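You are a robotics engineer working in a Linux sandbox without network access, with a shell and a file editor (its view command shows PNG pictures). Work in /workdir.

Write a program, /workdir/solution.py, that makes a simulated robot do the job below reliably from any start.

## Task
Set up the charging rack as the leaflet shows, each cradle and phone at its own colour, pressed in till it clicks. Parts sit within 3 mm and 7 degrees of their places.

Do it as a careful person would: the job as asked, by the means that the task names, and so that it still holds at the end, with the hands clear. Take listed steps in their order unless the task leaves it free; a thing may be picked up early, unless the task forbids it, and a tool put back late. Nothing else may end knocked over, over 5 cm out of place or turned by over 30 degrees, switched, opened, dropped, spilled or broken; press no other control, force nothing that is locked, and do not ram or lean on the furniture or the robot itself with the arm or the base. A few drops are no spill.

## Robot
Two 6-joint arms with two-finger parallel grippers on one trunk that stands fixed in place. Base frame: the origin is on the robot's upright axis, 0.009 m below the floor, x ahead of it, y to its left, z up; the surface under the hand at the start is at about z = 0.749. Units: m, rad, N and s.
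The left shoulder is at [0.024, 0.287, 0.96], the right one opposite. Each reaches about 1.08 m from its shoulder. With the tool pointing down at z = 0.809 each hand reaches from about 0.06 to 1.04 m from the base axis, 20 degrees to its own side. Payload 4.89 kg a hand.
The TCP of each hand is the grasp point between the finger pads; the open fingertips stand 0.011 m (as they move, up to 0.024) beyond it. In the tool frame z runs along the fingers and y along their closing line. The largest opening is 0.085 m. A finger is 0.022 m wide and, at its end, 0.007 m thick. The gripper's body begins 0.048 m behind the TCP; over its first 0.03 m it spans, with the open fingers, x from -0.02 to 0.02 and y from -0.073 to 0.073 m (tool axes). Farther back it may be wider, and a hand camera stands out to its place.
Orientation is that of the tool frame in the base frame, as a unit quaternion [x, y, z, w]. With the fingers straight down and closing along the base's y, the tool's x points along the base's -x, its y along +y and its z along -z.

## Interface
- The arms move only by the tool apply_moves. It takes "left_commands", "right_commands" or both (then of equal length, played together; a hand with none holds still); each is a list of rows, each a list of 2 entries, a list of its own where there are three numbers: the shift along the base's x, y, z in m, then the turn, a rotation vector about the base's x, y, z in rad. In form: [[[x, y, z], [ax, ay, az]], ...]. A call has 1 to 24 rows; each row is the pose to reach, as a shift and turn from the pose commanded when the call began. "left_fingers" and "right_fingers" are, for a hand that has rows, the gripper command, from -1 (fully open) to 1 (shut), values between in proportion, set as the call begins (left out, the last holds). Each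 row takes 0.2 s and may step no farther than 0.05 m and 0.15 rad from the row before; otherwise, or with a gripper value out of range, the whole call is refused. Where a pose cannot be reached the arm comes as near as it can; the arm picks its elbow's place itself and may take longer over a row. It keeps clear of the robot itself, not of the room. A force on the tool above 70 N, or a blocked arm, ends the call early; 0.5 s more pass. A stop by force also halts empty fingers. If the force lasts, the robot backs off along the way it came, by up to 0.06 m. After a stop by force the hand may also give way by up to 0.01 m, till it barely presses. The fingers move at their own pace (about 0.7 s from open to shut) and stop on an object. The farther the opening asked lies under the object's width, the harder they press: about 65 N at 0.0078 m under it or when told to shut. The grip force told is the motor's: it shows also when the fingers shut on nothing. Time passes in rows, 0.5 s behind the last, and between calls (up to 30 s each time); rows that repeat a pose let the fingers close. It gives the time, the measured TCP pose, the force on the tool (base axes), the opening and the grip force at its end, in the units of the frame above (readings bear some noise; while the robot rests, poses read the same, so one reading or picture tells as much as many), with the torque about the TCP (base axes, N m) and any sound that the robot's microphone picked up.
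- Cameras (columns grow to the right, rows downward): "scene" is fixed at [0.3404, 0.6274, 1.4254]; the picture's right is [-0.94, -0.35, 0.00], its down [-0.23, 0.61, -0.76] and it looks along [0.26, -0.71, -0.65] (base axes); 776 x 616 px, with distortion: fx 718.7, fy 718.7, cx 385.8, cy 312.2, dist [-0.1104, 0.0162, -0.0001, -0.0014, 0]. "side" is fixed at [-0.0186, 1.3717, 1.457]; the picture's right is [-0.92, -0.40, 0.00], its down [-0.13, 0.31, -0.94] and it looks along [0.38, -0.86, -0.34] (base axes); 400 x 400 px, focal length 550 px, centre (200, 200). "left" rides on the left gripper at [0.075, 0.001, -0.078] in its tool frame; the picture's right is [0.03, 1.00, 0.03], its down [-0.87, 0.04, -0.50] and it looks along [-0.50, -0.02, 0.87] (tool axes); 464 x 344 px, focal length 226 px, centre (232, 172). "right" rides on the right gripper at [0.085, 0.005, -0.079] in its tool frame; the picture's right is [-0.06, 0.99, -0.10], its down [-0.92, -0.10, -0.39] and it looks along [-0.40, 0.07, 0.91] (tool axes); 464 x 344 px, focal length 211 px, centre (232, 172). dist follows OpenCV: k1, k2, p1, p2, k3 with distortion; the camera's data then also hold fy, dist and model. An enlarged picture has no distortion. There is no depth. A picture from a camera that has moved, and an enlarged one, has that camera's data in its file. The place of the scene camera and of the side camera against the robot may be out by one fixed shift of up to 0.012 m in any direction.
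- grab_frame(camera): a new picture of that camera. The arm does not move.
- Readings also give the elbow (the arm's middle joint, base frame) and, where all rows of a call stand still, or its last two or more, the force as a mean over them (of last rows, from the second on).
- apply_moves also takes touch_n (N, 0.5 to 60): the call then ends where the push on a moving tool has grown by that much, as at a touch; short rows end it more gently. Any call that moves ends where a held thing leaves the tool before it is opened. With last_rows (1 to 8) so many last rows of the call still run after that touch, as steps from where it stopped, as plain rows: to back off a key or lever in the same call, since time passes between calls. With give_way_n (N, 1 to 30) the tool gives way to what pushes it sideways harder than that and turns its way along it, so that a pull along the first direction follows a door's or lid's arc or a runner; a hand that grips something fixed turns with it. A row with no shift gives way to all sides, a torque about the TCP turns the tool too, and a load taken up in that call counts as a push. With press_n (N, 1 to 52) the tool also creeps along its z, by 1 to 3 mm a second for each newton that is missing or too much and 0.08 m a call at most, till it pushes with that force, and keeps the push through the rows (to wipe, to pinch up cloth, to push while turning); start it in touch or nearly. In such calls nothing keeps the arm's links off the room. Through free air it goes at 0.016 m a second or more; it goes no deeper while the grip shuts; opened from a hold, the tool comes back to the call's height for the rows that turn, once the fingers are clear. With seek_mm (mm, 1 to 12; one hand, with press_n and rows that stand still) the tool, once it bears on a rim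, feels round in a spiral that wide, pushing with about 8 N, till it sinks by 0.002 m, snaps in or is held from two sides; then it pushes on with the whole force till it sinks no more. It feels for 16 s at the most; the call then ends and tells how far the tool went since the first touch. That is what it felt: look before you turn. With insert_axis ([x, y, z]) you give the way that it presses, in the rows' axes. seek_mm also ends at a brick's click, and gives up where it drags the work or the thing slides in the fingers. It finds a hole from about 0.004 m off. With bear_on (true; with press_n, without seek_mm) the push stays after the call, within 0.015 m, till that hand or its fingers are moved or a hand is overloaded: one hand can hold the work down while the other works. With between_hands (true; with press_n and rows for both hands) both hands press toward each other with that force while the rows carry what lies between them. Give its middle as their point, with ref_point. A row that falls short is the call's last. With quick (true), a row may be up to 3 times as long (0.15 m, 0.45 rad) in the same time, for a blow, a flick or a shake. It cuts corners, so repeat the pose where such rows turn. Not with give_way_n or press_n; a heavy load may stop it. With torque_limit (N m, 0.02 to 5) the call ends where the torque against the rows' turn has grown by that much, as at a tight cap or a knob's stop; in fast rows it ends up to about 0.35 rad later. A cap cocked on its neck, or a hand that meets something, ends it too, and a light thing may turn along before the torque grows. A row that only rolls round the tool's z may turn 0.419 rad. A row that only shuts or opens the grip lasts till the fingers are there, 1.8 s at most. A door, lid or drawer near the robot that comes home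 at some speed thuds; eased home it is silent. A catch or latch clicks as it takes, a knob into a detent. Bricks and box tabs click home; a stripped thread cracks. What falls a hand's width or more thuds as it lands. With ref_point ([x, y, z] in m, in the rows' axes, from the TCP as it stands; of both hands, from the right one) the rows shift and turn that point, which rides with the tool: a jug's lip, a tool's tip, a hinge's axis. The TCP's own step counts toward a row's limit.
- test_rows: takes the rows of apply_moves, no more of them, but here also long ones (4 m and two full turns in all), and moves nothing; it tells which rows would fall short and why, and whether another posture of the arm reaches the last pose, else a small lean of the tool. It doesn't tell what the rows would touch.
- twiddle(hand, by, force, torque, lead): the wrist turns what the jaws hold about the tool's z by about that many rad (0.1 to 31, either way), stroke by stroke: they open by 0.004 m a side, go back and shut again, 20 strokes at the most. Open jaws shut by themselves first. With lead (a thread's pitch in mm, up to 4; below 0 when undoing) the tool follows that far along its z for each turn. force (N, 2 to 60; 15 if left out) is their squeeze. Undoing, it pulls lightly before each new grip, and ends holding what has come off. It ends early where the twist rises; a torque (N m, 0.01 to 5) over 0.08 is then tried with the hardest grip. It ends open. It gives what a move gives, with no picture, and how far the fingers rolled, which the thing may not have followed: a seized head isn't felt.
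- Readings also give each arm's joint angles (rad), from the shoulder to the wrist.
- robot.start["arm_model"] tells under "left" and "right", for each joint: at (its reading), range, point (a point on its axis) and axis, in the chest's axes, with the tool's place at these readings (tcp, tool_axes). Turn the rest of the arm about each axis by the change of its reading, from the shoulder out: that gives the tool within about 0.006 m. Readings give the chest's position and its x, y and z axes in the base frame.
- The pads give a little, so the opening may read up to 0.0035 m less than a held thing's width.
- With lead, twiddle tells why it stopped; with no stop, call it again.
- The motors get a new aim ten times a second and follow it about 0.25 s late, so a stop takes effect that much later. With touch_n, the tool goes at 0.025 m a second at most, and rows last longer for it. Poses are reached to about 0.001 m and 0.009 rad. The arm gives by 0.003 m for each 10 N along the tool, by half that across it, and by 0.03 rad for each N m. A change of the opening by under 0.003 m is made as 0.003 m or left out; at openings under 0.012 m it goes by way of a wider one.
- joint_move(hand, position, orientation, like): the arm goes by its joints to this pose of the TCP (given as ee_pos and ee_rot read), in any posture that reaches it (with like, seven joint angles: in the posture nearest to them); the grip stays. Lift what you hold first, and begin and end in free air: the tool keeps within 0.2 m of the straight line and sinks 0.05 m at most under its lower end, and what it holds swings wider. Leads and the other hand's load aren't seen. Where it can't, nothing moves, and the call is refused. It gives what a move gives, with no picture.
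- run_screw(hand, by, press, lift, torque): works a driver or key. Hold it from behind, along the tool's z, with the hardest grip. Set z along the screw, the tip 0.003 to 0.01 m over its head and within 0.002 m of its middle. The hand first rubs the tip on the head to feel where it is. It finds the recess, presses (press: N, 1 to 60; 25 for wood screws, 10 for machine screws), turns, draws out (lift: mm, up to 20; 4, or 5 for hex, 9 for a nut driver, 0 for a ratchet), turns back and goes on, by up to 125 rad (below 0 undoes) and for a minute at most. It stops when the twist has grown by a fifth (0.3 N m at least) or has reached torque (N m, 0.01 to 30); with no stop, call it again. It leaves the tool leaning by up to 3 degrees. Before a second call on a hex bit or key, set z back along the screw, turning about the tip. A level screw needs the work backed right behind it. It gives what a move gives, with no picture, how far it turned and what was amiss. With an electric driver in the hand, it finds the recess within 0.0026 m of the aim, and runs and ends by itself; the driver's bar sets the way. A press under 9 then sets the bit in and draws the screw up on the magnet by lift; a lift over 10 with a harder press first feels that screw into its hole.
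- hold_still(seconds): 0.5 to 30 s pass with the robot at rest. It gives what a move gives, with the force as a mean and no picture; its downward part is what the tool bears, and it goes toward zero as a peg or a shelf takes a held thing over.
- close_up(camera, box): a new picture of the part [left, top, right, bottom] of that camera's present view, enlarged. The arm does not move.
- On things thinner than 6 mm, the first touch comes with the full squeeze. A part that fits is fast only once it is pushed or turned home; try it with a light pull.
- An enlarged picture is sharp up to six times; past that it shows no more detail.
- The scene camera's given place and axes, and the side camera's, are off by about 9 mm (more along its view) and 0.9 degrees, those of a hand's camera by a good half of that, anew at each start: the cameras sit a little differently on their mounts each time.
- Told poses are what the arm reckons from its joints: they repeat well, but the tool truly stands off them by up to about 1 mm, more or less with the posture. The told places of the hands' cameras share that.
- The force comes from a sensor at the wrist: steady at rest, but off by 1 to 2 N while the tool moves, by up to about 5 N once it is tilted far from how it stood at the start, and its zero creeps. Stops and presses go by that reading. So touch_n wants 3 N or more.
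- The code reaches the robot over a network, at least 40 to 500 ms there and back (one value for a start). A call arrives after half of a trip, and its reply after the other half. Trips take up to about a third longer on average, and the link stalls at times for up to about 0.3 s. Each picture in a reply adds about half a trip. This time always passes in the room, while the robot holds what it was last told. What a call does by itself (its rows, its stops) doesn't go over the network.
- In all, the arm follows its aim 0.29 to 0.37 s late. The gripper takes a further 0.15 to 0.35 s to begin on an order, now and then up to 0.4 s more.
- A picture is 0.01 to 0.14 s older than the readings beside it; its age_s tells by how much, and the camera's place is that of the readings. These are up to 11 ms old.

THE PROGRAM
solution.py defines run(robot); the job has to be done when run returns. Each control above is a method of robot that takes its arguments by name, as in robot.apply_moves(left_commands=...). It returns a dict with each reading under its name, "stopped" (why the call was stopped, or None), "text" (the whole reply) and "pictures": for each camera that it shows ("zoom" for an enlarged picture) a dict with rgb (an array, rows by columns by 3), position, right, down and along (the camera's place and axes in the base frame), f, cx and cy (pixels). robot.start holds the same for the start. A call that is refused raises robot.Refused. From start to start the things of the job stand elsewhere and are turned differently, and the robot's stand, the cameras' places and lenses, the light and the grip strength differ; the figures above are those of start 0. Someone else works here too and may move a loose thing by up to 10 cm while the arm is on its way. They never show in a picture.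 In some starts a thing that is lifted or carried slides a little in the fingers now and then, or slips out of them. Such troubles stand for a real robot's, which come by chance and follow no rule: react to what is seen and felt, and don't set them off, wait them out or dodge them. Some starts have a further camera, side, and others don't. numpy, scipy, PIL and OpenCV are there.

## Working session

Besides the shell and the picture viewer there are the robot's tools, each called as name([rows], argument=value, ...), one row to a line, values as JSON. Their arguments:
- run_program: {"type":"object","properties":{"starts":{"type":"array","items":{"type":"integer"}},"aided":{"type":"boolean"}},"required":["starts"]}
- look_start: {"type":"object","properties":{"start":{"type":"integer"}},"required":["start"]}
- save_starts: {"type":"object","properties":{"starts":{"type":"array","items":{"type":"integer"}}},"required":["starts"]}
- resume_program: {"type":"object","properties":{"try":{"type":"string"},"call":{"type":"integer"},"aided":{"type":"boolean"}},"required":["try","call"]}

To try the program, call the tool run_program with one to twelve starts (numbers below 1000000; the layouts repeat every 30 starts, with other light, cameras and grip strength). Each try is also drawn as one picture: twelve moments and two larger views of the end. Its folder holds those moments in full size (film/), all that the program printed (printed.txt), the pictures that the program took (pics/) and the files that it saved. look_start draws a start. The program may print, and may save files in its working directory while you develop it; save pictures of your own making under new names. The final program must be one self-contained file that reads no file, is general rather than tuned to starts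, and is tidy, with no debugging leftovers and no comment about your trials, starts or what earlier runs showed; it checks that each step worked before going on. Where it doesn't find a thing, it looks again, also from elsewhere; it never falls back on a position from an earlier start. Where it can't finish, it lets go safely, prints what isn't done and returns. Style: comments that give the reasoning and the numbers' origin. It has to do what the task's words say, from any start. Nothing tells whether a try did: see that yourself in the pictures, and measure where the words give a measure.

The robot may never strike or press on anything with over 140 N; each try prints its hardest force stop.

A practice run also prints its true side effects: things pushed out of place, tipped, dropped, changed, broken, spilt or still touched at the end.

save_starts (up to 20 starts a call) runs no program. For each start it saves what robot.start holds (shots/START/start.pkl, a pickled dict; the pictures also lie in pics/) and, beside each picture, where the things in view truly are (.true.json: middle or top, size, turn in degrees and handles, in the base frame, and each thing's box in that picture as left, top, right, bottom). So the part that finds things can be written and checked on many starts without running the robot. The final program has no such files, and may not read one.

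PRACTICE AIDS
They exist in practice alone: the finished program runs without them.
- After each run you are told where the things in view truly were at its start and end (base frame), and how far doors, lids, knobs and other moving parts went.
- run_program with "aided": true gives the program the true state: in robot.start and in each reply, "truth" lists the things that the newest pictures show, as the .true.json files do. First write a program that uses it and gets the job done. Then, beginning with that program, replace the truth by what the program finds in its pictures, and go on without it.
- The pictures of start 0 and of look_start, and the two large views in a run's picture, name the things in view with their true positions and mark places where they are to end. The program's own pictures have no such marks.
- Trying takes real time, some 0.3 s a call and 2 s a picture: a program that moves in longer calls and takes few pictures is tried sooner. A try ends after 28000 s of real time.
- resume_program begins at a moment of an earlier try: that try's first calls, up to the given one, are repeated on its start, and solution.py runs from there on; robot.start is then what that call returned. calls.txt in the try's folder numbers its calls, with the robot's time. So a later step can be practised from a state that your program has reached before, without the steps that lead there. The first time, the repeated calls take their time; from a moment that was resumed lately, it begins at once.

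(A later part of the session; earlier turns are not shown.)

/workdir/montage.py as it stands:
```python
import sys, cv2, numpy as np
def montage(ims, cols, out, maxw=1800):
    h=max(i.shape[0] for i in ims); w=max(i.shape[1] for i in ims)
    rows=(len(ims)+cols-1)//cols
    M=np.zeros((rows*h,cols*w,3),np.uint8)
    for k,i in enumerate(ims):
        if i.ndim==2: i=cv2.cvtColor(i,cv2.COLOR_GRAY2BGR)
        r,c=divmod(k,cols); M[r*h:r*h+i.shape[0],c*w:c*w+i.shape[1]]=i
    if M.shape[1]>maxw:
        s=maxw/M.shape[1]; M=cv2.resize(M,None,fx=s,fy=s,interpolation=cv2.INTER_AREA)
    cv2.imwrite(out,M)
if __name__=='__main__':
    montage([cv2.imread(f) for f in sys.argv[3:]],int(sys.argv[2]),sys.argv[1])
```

View /workdir/tmp/a.png

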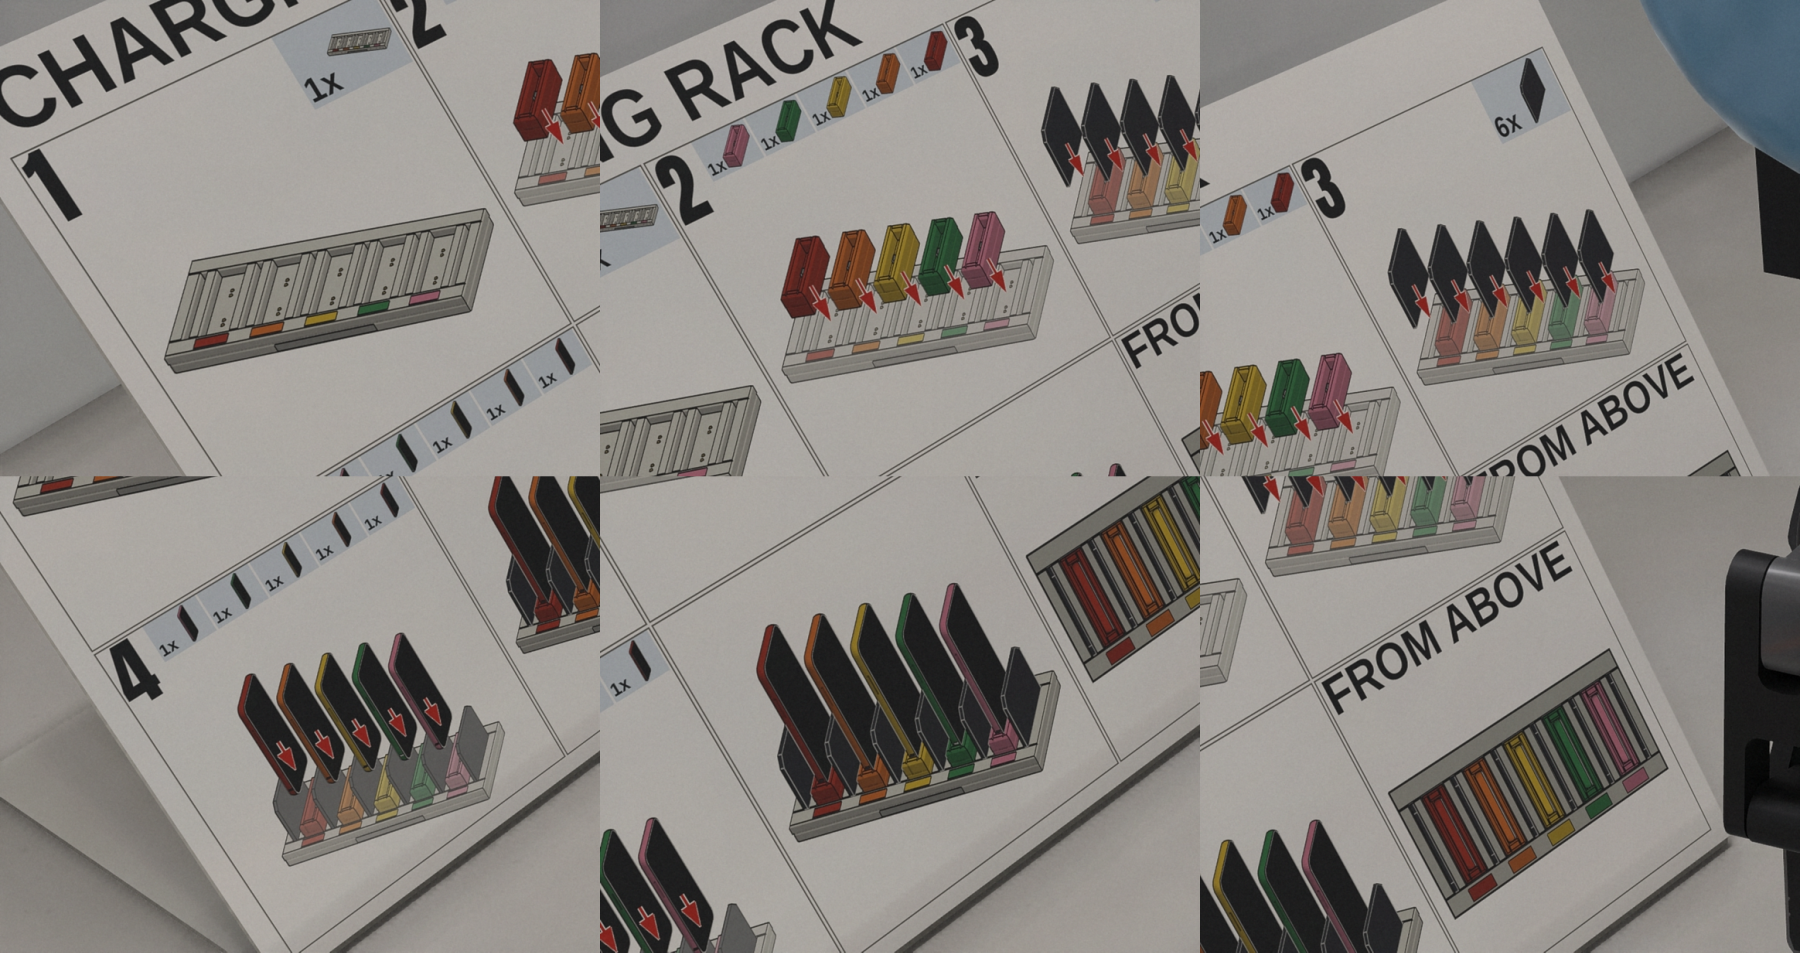

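View /workdir/tmp/b.png

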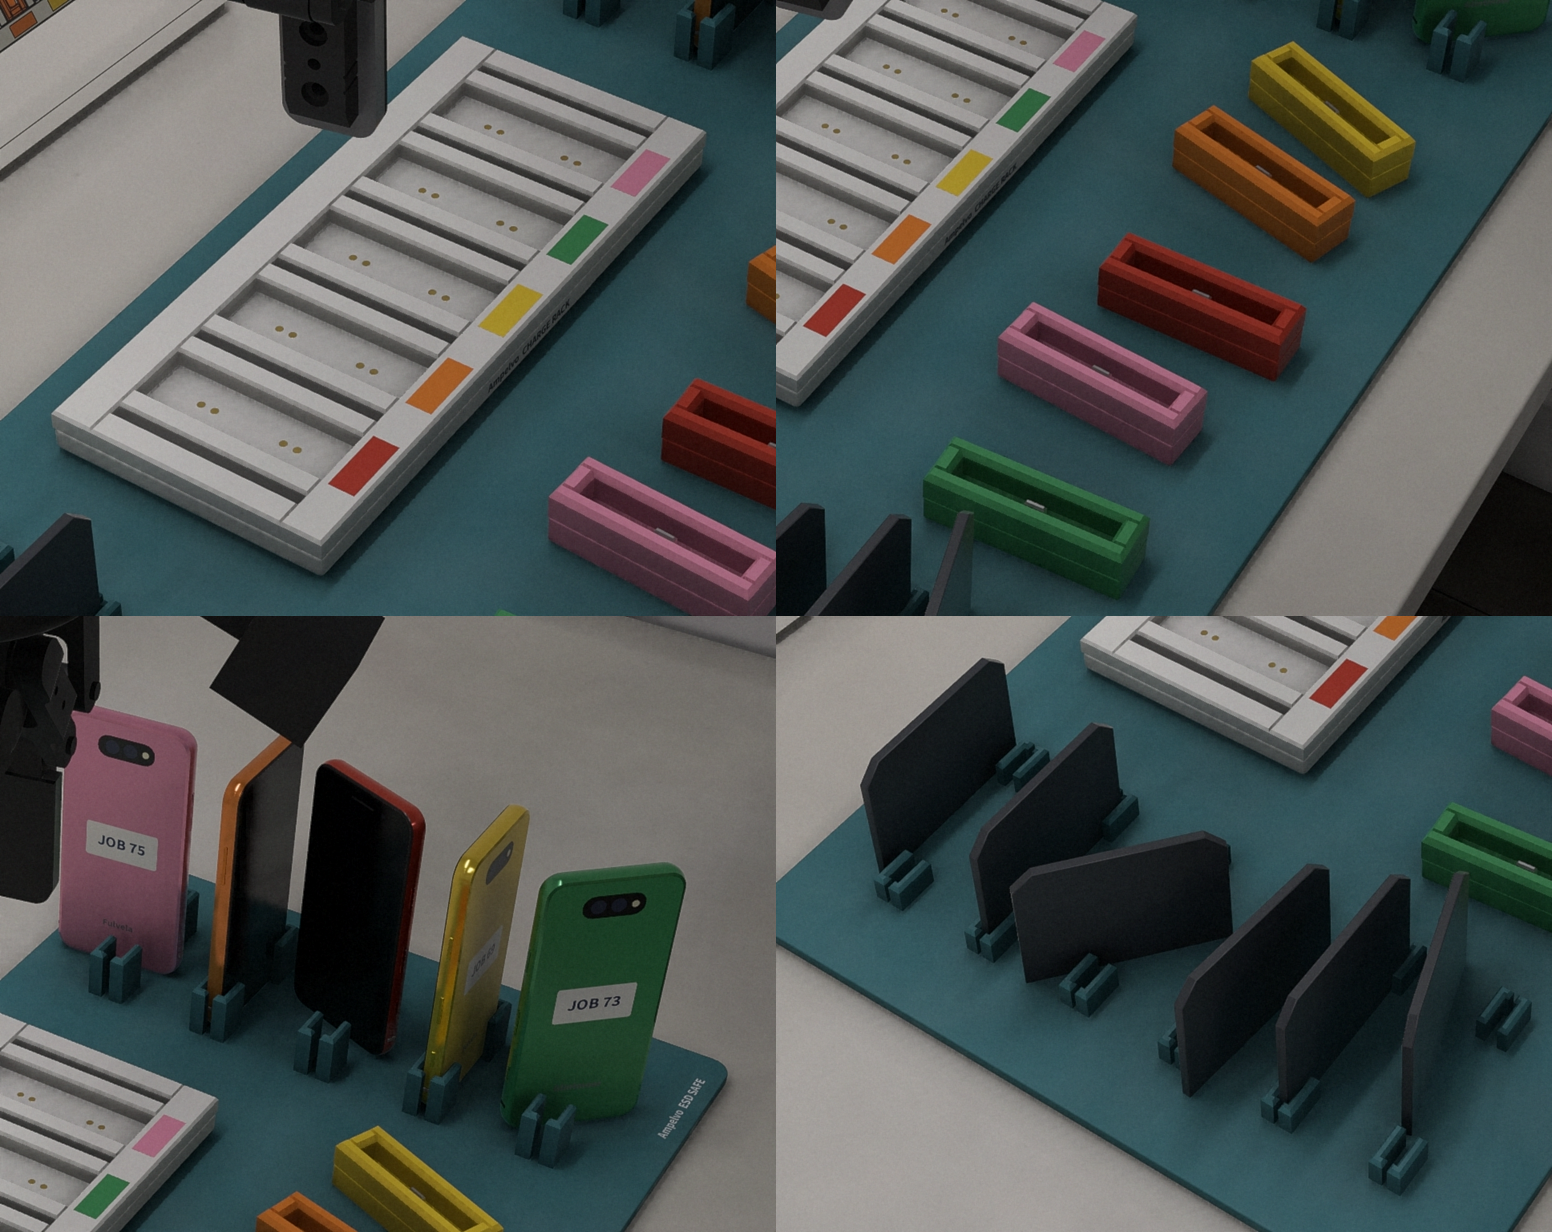

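```bash
cd /workdir; python3 montage.py tmp/a.png 3 shots/{1,2,3,4,5,6}/pics/000_scene.png; python3 montage.py tmp/b.png 3 shots/{7,8,9,10,11,12}/pics/000_scene.png;  python3 montage.py tmp/c.png 3 shots/{13,14,15,16,17,18}/pics/000_scene.png
python3 - <<'EOF'
import json,pickle,glob
for s in range(20):
    st=pickle.load(open(f'shots/{s}/start.pkl','rb'))
    T={}
    for f in glob.glob(f'shots/{s}/pics/*.true.json'):
        for t in json.load(open(f))['things']:
            T[(t['name'],tuple(t.get('centre',[])))]=t
    names=sorted(set(k[0] for k in T))
    sz={n.split()[-1]:(t['size'],t['foot_top_z']) for (n,_),t in T.items()}
    print(s,len(T),[n.split()[0] for n in names if 'cradle' in n],sz,{k:(round(p['f']),p['rgb'].shape[:2]) for k,p in st['pictures'].items() if k!='side'}, st['pictures']['scene']['position'])
EOF
```

```text
0 16 ['green', 'orange', 'pink', 'red', 'yellow'] {'divider': ([0.004, 0.076, 0.057], [0.754, 0.812]), 'cradle': ([0.023, 0.076, 0.023], [0.754, 0.777]), 'phone': ([0.009, 0.061, 0.126], [0.754, 0.88])} {'scene': (719, (616, 776)), 'right': (211, (344, 464)), 'left': (226, (344, 464))} [0.3404 0.6274 1.4254]
1 16 ['green', 'orange', 'pink', 'red', 'yellow'] {'divider': ([0.004, 0.077, 0.058], [0.738, 0.796]), 'cradle': ([0.023, 0.077, 0.023], [0.738, 0.761]), 'phone': ([0.009, 0.062, 0.127], [0.738, 0.865])} {'scene': (619, (616, 776)), 'right': (204, (344, 464)), 'left': (207, (344, 464))} [ 0.1884 -0.4227  1.5889]
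2 16 ['green', 'orange', 'pink', 'red', 'yellow'] {'divider': ([0.004, 0.077, 0.058], [0.748, 0.806]), 'cradle': ([0.023, 0.077, 0.023], [0.748, 0.771]), 'phone': ([0.009, 0.062, 0.127], [0.748, 0.875])} {'scene': (640, (616, 776)), 'right': (212, (344, 464)), 'left': (243, (344, 464))} [ 1.1616 -0.2105  1.4025]
3 16 ['green', 'orange', 'pink', 'red', 'yellow'] {'divider': ([0.004, 0.077, 0.058], [0.755, 0.813]), 'cradle': ([0.023, 0.077, 0.023], [0.755, 0.778]), 'phone': ([0.009, 0.062, 0.128], [0.755, 0.883])} {'scene': (631, (616, 776)), 'right': (226, (344, 464)), 'left': (232, (344, 464))} [0.6745 0.5016 1.4018]
4 16 ['green', 'orange', 'pink', 'red', 'yellow'] {'divider': ([0.004, 0.076, 0.057], [0.755, 0.813]), 'cradle': ([0.023, 0.076, 0.023], [0.755, 0.778]), 'phone': ([0.009, 0.061, 0.126], [0.755, 0.881])} {'scene': (735, (616, 776)), 'right': (217, (344, 464)), 'left': (223, (344, 464))} [0.2611 0.6704 1.3923]
5 16 ['green', 'orange', 'pink', 'red', 'yellow'] {'divider': ([0.004, 0.075, 0.056], [0.746, 0.802]), 'cradle': ([0.022, 0.075, 0.022], [0.746, 0.769]), 'phone': ([0.008, 0.06, 0.123], [0.746, 0.87])} {'scene': (575, (616, 776)), 'right': (218, (344, 464)), 'left': (221, (344, 464))} [ 1.2588 -0.289   1.4837]
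6 16 ['green', 'orange', 'pink', 'red', 'yellow'] {'divider': ([0.004, 0.076, 0.057], [0.75, 0.807]), 'cradle': ([0.023, 0.076, 0.023], [0.75, 0.772]), 'phone': ([0.009, 0.061, 0.126], [0.75, 0.875])} {'scene': (670, (616, 776)), 'right': (225, (344, 464)), 'left': (220, (344, 464))} [ 0.144  -0.3268  1.6021]
7 16 ['green', 'orange', 'pink', 'red', 'yellow'] {'divider': ([0.004, 0.076, 0.057], [0.744, 0.801]), 'cradle': ([0.023, 0.076, 0.023], [0.744, 0.767]), 'phone': ([0.009, 0.061, 0.126], [0.744, 0.87])} {'scene': (737, (616, 776)), 'right': (216, (344, 464)), 'left': (199, (344, 464))} [-0.0961  0.1964  1.4406]
8 16 ['green', 'orange', 'pink', 'red', 'yellow'] {'divider': ([0.004, 0.075, 0.056], [0.742, 0.798]), 'cradle': ([0.022, 0.075, 0.022], [0.742, 0.765]), 'phone': ([0.008, 0.06, 0.123], [0.742, 0.866])} {'scene': (762, (616, 776)), 'right': (234, (344, 464)), 'left': (202, (344, 464))} [0.3528 0.4906 1.6031]
9 16 ['green', 'orange', 'pink', 'red', 'yellow'] {'divider': ([0.004, 0.076, 0.057], [0.746, 0.803]), 'cradle': ([0.023, 0.076, 0.023], [0.746, 0.769]), 'phone': ([0.009, 0.061, 0.125], [0.746, 0.871])} {'scene': (531, (616, 776)), 'right': (226, (344, 464)), 'left': (202, (344, 464))} [ 0.9137 -0.4108  1.5484]
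10 16 ['green', 'orange', 'pink', 'red', 'yellow'] {'divider': ([0.004, 0.076, 0.057], [0.755, 0.812]), 'cradle': ([0.023, 0.076, 0.023], [0.755, 0.777]), 'phone': ([0.009, 0.061, 0.126], [0.755, 0.88])} {'scene': (587, (616, 776)), 'right': (210, (344, 464)), 'left': (215, (344, 464))} [ 1.0559 -0.2817  1.4473]
11 16 ['green', 'orange', 'pink', 'red', 'yellow'] {'divider': ([0.004, 0.075, 0.057], [0.74, 0.796]), 'cradle': ([0.023, 0.075, 0.023], [0.74, 0.762]), 'phone': ([0.008, 0.06, 0.124], [0.74, 0.864])} {'scene': (666, (616, 776)), 'right': (229, (344, 464)), 'left': (201, (344, 464))} [0.3475 0.6057 1.4466]
12 16 ['green', 'orange', 'pink', 'red', 'yellow'] {'divider': ([0.004, 0.075, 0.056], [0.753, 0.809]), 'cradle': ([0.022, 0.075, 0.022], [0.753, 0.775]), 'phone': ([0.008, 0.06, 0.123], [0.753, 0.876])} {'scene': (647, (616, 776)), 'right': (217, (344, 464)), 'left': (233, (344, 464))} [0.8366 0.6667 1.4452]
13 16 ['green', 'orange', 'pink', 'red', 'yellow'] {'divider': ([0.004, 0.079, 0.059], [0.755, 0.814]), 'cradle': ([0.024, 0.079, 0.024], [0.755, 0.779]), 'phone': ([0.009, 0.063, 0.13], [0.755, 0.885])} {'scene': (711, (616, 776)), 'right': (235, (344, 464)), 'left': (240, (344, 464))} [ 0.6565 -0.4985  1.574 ]
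14 16 ['green', 'orange', 'pink', 'red', 'yellow'] {'divider': ([0.004, 0.075, 0.056], [0.747, 0.803]), 'cradle': ([0.023, 0.075, 0.023], [0.747, 0.769]), 'phone': ([0.008, 0.06, 0.124], [0.747, 0.871])} {'scene': (696, (616, 776)), 'right': (234, (344, 464)), 'left': (208, (344, 464))} [0.5497 0.7167 1.3953]
15 16 ['green', 'orange', 'pink', 'red', 'yellow'] {'divider': ([0.004, 0.075, 0.056], [0.746, 0.802]), 'cradle': ([0.023, 0.075, 0.023], [0.746, 0.768]), 'phone': ([0.008, 0.06, 0.124], [0.746, 0.87])} {'scene': (697, (616, 776)), 'right': (197, (344, 464)), 'left': (232, (344, 464))} [0.5378 0.7093 1.4738]
16 16 ['green', 'orange', 'pink', 'red', 'yellow'] {'divider': ([0.004, 0.075, 0.056], [0.737, 0.793]), 'cradle': ([0.022, 0.075, 0.022], [0.737, 0.76]), 'phone': ([0.008, 0.06, 0.124], [0.737, 0.861])} {'scene': (583, (616, 776)), 'right': (195, (344, 464)), 'left': (233, (344, 464))} [ 0.8753 -0.4675  1.4511]
17 16 ['green', 'orange', 'pink', 'red', 'yellow'] {'divider': ([0.004, 0.077, 0.058], [0.753, 0.811]), 'cradle': ([0.023, 0.077, 0.023], [0.753, 0.776]), 'phone': ([0.009, 0.061, 0.127], [0.753, 0.88])} {'scene': (684, (616, 776)), 'right': (224, (344, 464)), 'left': (238, (344, 464))} [1.1032 0.3491 1.5585]
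18 16 ['green', 'orange', 'pink', 'red', 'yellow'] {'divider': ([0.004, 0.074, 0.056], [0.739, 0.795]), 'cradle': ([0.022, 0.074, 0.022], [0.739, 0.762]), 'phone': ([0.008, 0.059, 0.122], [0.739, 0.862])} {'scene': (744, (616, 776)), 'right': (218, (344, 464)), 'left': (219, (344, 464))} [0.4777 0.7134 1.385 ]
19 16 ['green', 'orange', 'pink', 'red', 'yellow'] {'divider': ([0.004, 0.079, 0.059], [0.736, 0.795]), 'cradle': ([0.024, 0.079, 0.024], [0.736, 0.76]), 'phone': ([0.009, 0.063, 0.13], [0.736, 0.866])} {'scene': (756, (616, 776)), 'right': (202, (344, 464)), 'left': (203, (344, 464))} [0.0795 0.6306 1.3319]
```

View /workdir/tmp/a.png

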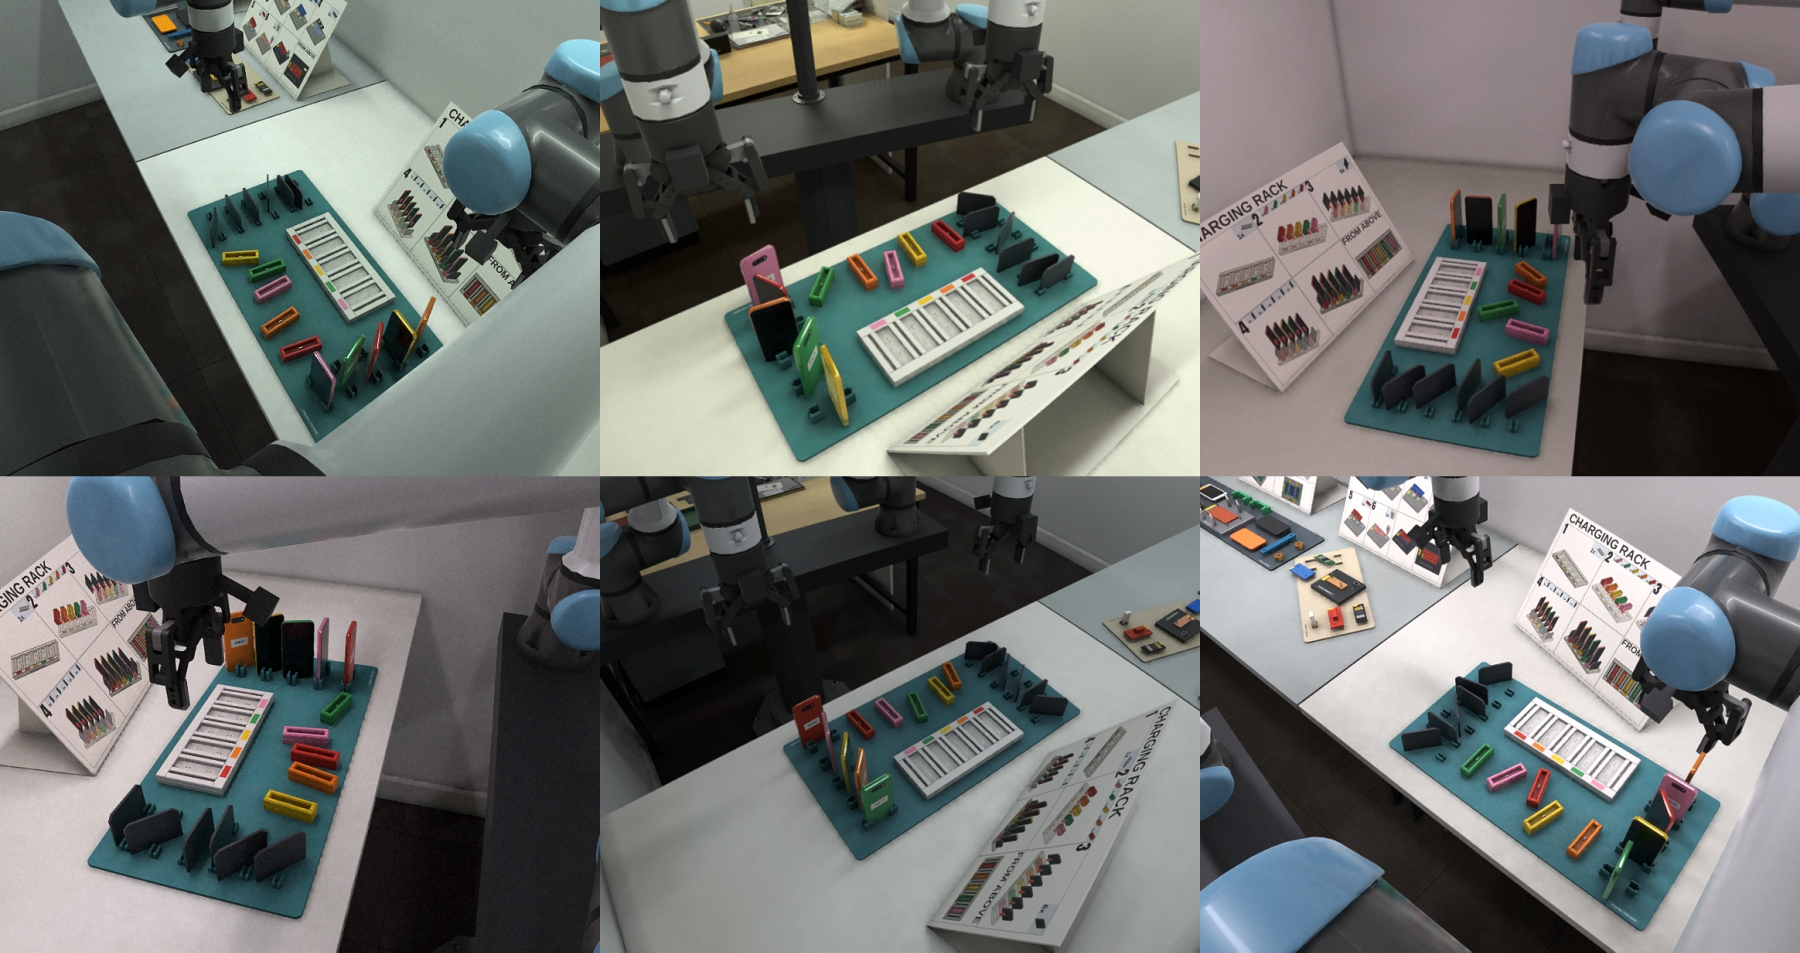

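View /workdir/tmp/b.png

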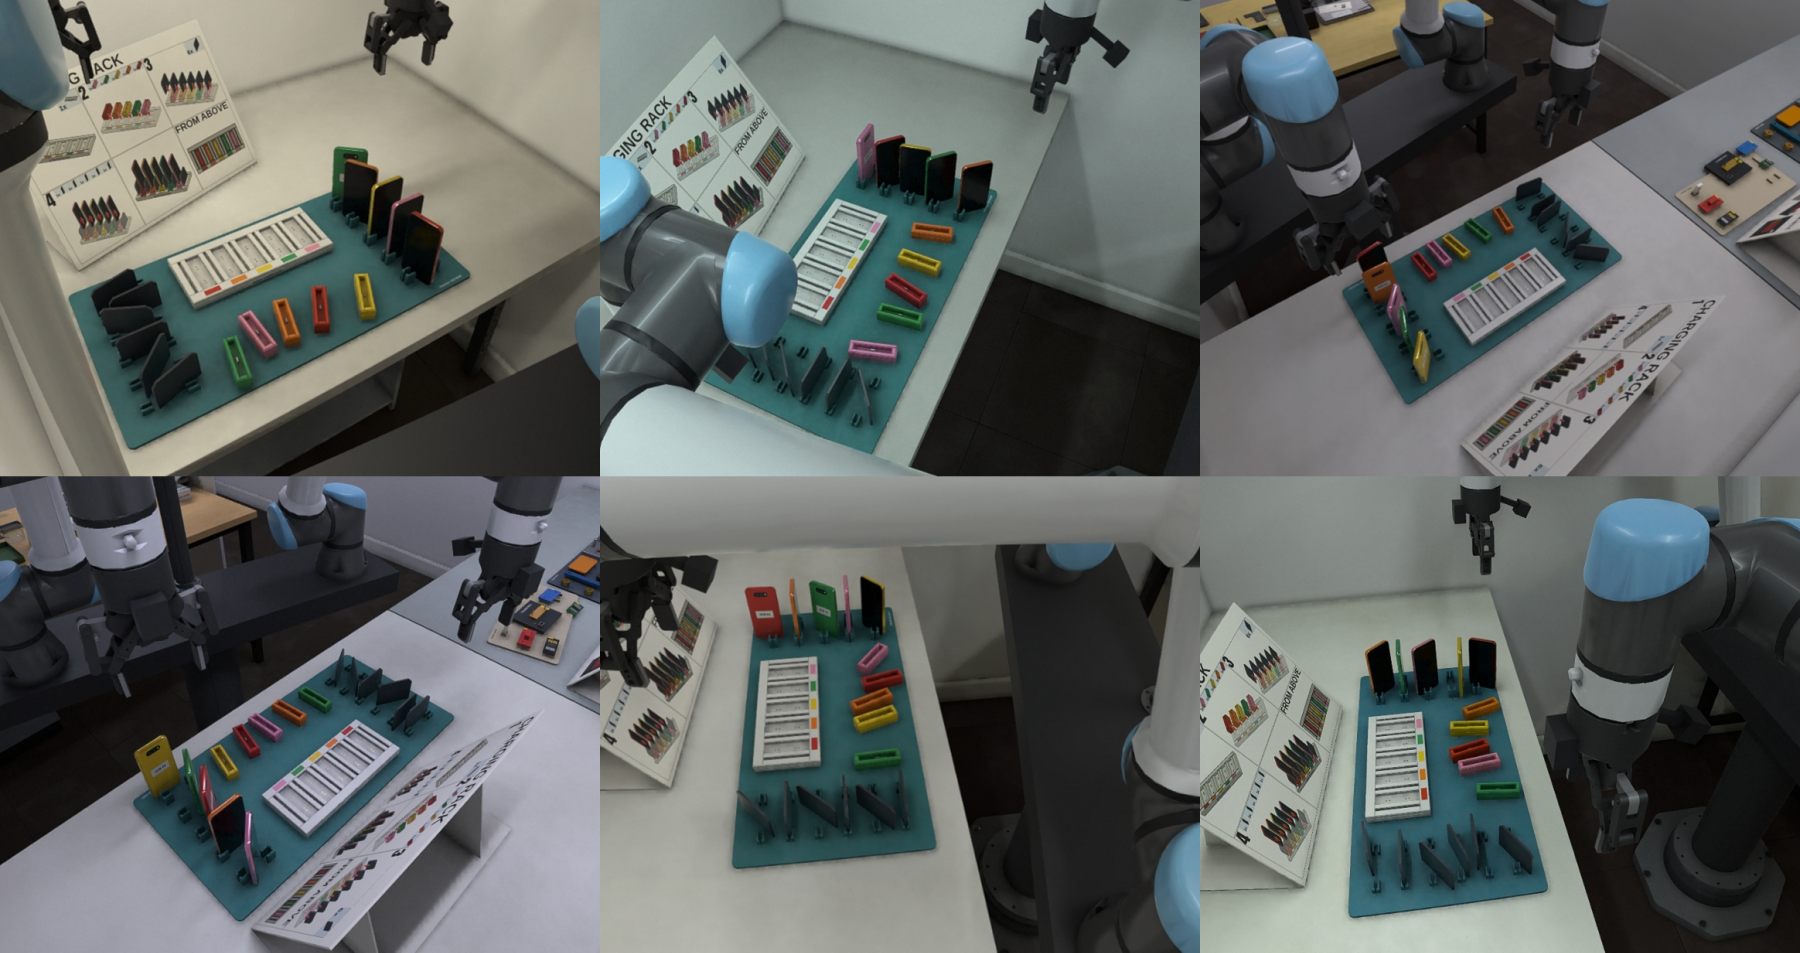

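```bash
cd /workdir; python3 - <<'EOF'
import json,pickle,glob,numpy as np,cv2
from scipy.spatial.transform import Rotation as R
from montage import montage
ims=[]
np.set_printoptions(precision=3,suppress=True,linewidth=200)
col={'red':(0,0,255),'orange':(0,140,255),'yellow':(0,220,220),'green':(0,180,0),'pink':(200,120,255),'grey':(80,80,80)}
for s in range(20):
    st=pickle.load(open(f'shots/{s}/start.pkl','rb'))
    T={}
    for f in glob.glob(f'shots/{s}/pics/*.true.json'):
        for t in json.load(open(f))['things']:
            T[(t['name'],tuple(t.get('centre',[])))]=t
    im=np.full((330,450,3),255,np.uint8)
    P=lambda x,y:(int((225-y*650)*16),int((330-(x-0.33)*650)*16))
    for t in T.values():
        c=t['centre'];a=np.radians(t['yaw']);u=np.array([np.cos(a),np.sin(a)]);v=np.array([-u[1],u[0]])
        pts=[P(*(np.array(c[:2])+i*u*t['size'][0]/2+j*v*t['size'][1]/2)) for i,j in((1,1),(1,-1),(-1,-1),(-1,1))]
        cv2.fillPoly(im,[np.array(pts)],col[t['name'].split()[0]],cv2.LINE_AA,4)
        if 'phone' in t['name']: cv2.line(im,P(*c[:2]),P(*(c[:2]+u*0.015)),(0,0,0),1,cv2.LINE_AA,4)
        if t['tilt']: print('tilt',s,t)
    cv2.putText(im,str(s),(5,20),0,0.6,(0,0,0)); cv2.rectangle(im,(0,0),(449,329),(0,0,0))
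    ims.append(im)
    o=[]
    for h in('left','right'):
        Rm=R.from_quat(st[h+'_ee_rot']).as_matrix();p=st['pictures'][h]
        o+=[np.array(st[h+'_ee_pos']),Rm.T@(p['position']-np.array(st[h+'_ee_pos'])),Rm.T@p['along']]
    print(s,*o, 'side' in st['pictures'], 'dist' in st['pictures']['left'])
montage(ims,4,'tmp/a.png')
print(st.keys(), st['pictures']['left'].keys())
EOF
```

```text
0 [0.54  0.152 1.059] [ 0.076  0.001 -0.077] [-0.499 -0.015  0.867] [ 0.623 -0.296  1.079] [ 0.085  0.005 -0.078] [-0.398  0.071  0.915] True False
1 [0.633 0.233 1.026] [ 0.078 -0.004 -0.078] [-0.353  0.025  0.935] [ 0.634 -0.344  1.07 ] [ 0.081  0.002 -0.075] [-0.479  0.043  0.877] True False
2 [0.577 0.182 1.03 ] [ 0.077  0.005 -0.075] [-0.368  0.07   0.927] [ 0.68  -0.262  1.039] [ 0.083  0.007 -0.08 ] [-0.422 -0.035  0.906] True False
3 [0.56  0.006 1.016] [ 0.078 -0.005 -0.076] [-0.454 -0.012  0.891] [ 0.41  -0.429  1.079] [ 0.077 -0.001 -0.076] [-0.475 -0.049  0.878] True False
4 [0.528 0.189 1.025] [ 0.084  0.003 -0.074] [-0.495 -0.005  0.869] [ 0.543 -0.262  1.062] [ 0.082  0.005 -0.075] [-0.361 -0.048  0.931] True False
5 [0.666 0.313 0.998] [ 0.084  0.005 -0.077] [-0.462 -0.007  0.887] [ 0.657 -0.192  1.03 ] [ 0.076 -0.003 -0.077] [-0.442  0.03   0.896] True False
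6 [0.632 0.301 1.042] [ 0.086 -0.006 -0.079] [-0.431 -0.025  0.902] [ 0.597 -0.183  1.078] [ 0.085  0.006 -0.077] [-0.4    0.031  0.916] True False
7 [0.656 0.228 1.079] [ 0.078 -0.002 -0.081] [-0.497  0.059  0.866] [ 0.643 -0.319  0.997] [ 0.083 -0.002 -0.077] [-0.356  0.013  0.934] True False
8 [0.708 0.369 0.988] [ 0.087  0.003 -0.08 ] [-0.349  0.033  0.936] [ 0.557 -0.27   1.024] [ 0.078 -0.    -0.077] [-0.355  0.063  0.933] True False
9 [0.587 0.156 1.04 ] [ 0.082 -0.001 -0.075] [-0.371 -0.022  0.928] [ 0.546 -0.281  1.059] [ 0.08  -0.005 -0.077] [-0.389 -0.051  0.92 ] True False
10 [0.692 0.263 1.026] [ 0.086  0.001 -0.077] [-0.364  0.058  0.93 ] [ 0.621 -0.223  1.091] [ 0.078 -0.001 -0.08 ] [-0.406 -0.063  0.911] True False
11 [0.634 0.213 1.072] [ 0.08   0.002 -0.077] [-0.369 -0.064  0.927] [ 0.672 -0.295  0.995] [ 0.081  0.002 -0.077] [-0.359  0.025  0.933] True False
12 [0.685 0.388 1.034] [ 0.082 -0.001 -0.074] [-0.439  0.057  0.897] [ 0.681 -0.264  1.007] [ 0.08   0.001 -0.077] [-0.394  0.027  0.919] True False
13 [0.539 0.153 1.099] [ 0.078  0.005 -0.077] [-0.359  0.009  0.933] [ 0.528 -0.281  1.034] [ 0.076 -0.005 -0.075] [-0.478 -0.06   0.876] True False
14 [0.515 0.221 1.085] [ 0.084 -0.001 -0.08 ] [-0.404  0.042  0.914] [ 0.539 -0.154  1.016] [ 0.075  0.002 -0.076] [-0.455  0.018  0.89 ] True False
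15 [0.504 0.321 0.99 ] [ 0.076 -0.003 -0.076] [-0.46  -0.046  0.887] [ 0.547 -0.121  1.058] [ 0.075  0.004 -0.077] [-0.393  0.053  0.918] True False
16 [0.675 0.271 1.036] [ 0.086 -0.005 -0.078] [-0.45   0.004  0.893] [ 0.558 -0.257  1.072] [ 0.077  0.002 -0.076] [-0.454 -0.005  0.891] True False
17 [0.583 0.308 1.008] [ 0.082  0.005 -0.077] [-0.465  0.015  0.885] [ 0.579 -0.288  1.017] [ 0.079  0.002 -0.081] [-0.355  0.065  0.933] True False
18 [0.511 0.336 0.984] [ 0.076  0.003 -0.075] [-0.368 -0.004  0.93 ] [ 0.541 -0.146  1.078] [ 0.079  0.004 -0.074] [-0.37  -0.03   0.929] True False
19 [0.657 0.292 1.029] [ 0.078 -0.001 -0.078] [-0.501 -0.051  0.864] [ 0.589 -0.175  1.012] [ 0.08   0.003 -0.078] [-0.445 -0.07   0.893] True False
dict_keys(['stopped', 'text', 't', 'left_ee_pos', 'left_ee_rot', 'left_force', 'left_wrist_torque', 'left_width', 'left_finger_force', 'left_joint angles', 'left_elbow', 'right_ee_pos', 'right_ee_rot', 'right_force', 'right_wrist_torque', 'right_width', 'right_finger_force', 'right_joint angles', 'right_elbow', 'chest position', 'chest axes', 'pictures', 'arm_model']) dict_keys(['position', 'right', 'down', 'along', 'f', 'cx', 'cy', 'age_s', 'rgb'])
```

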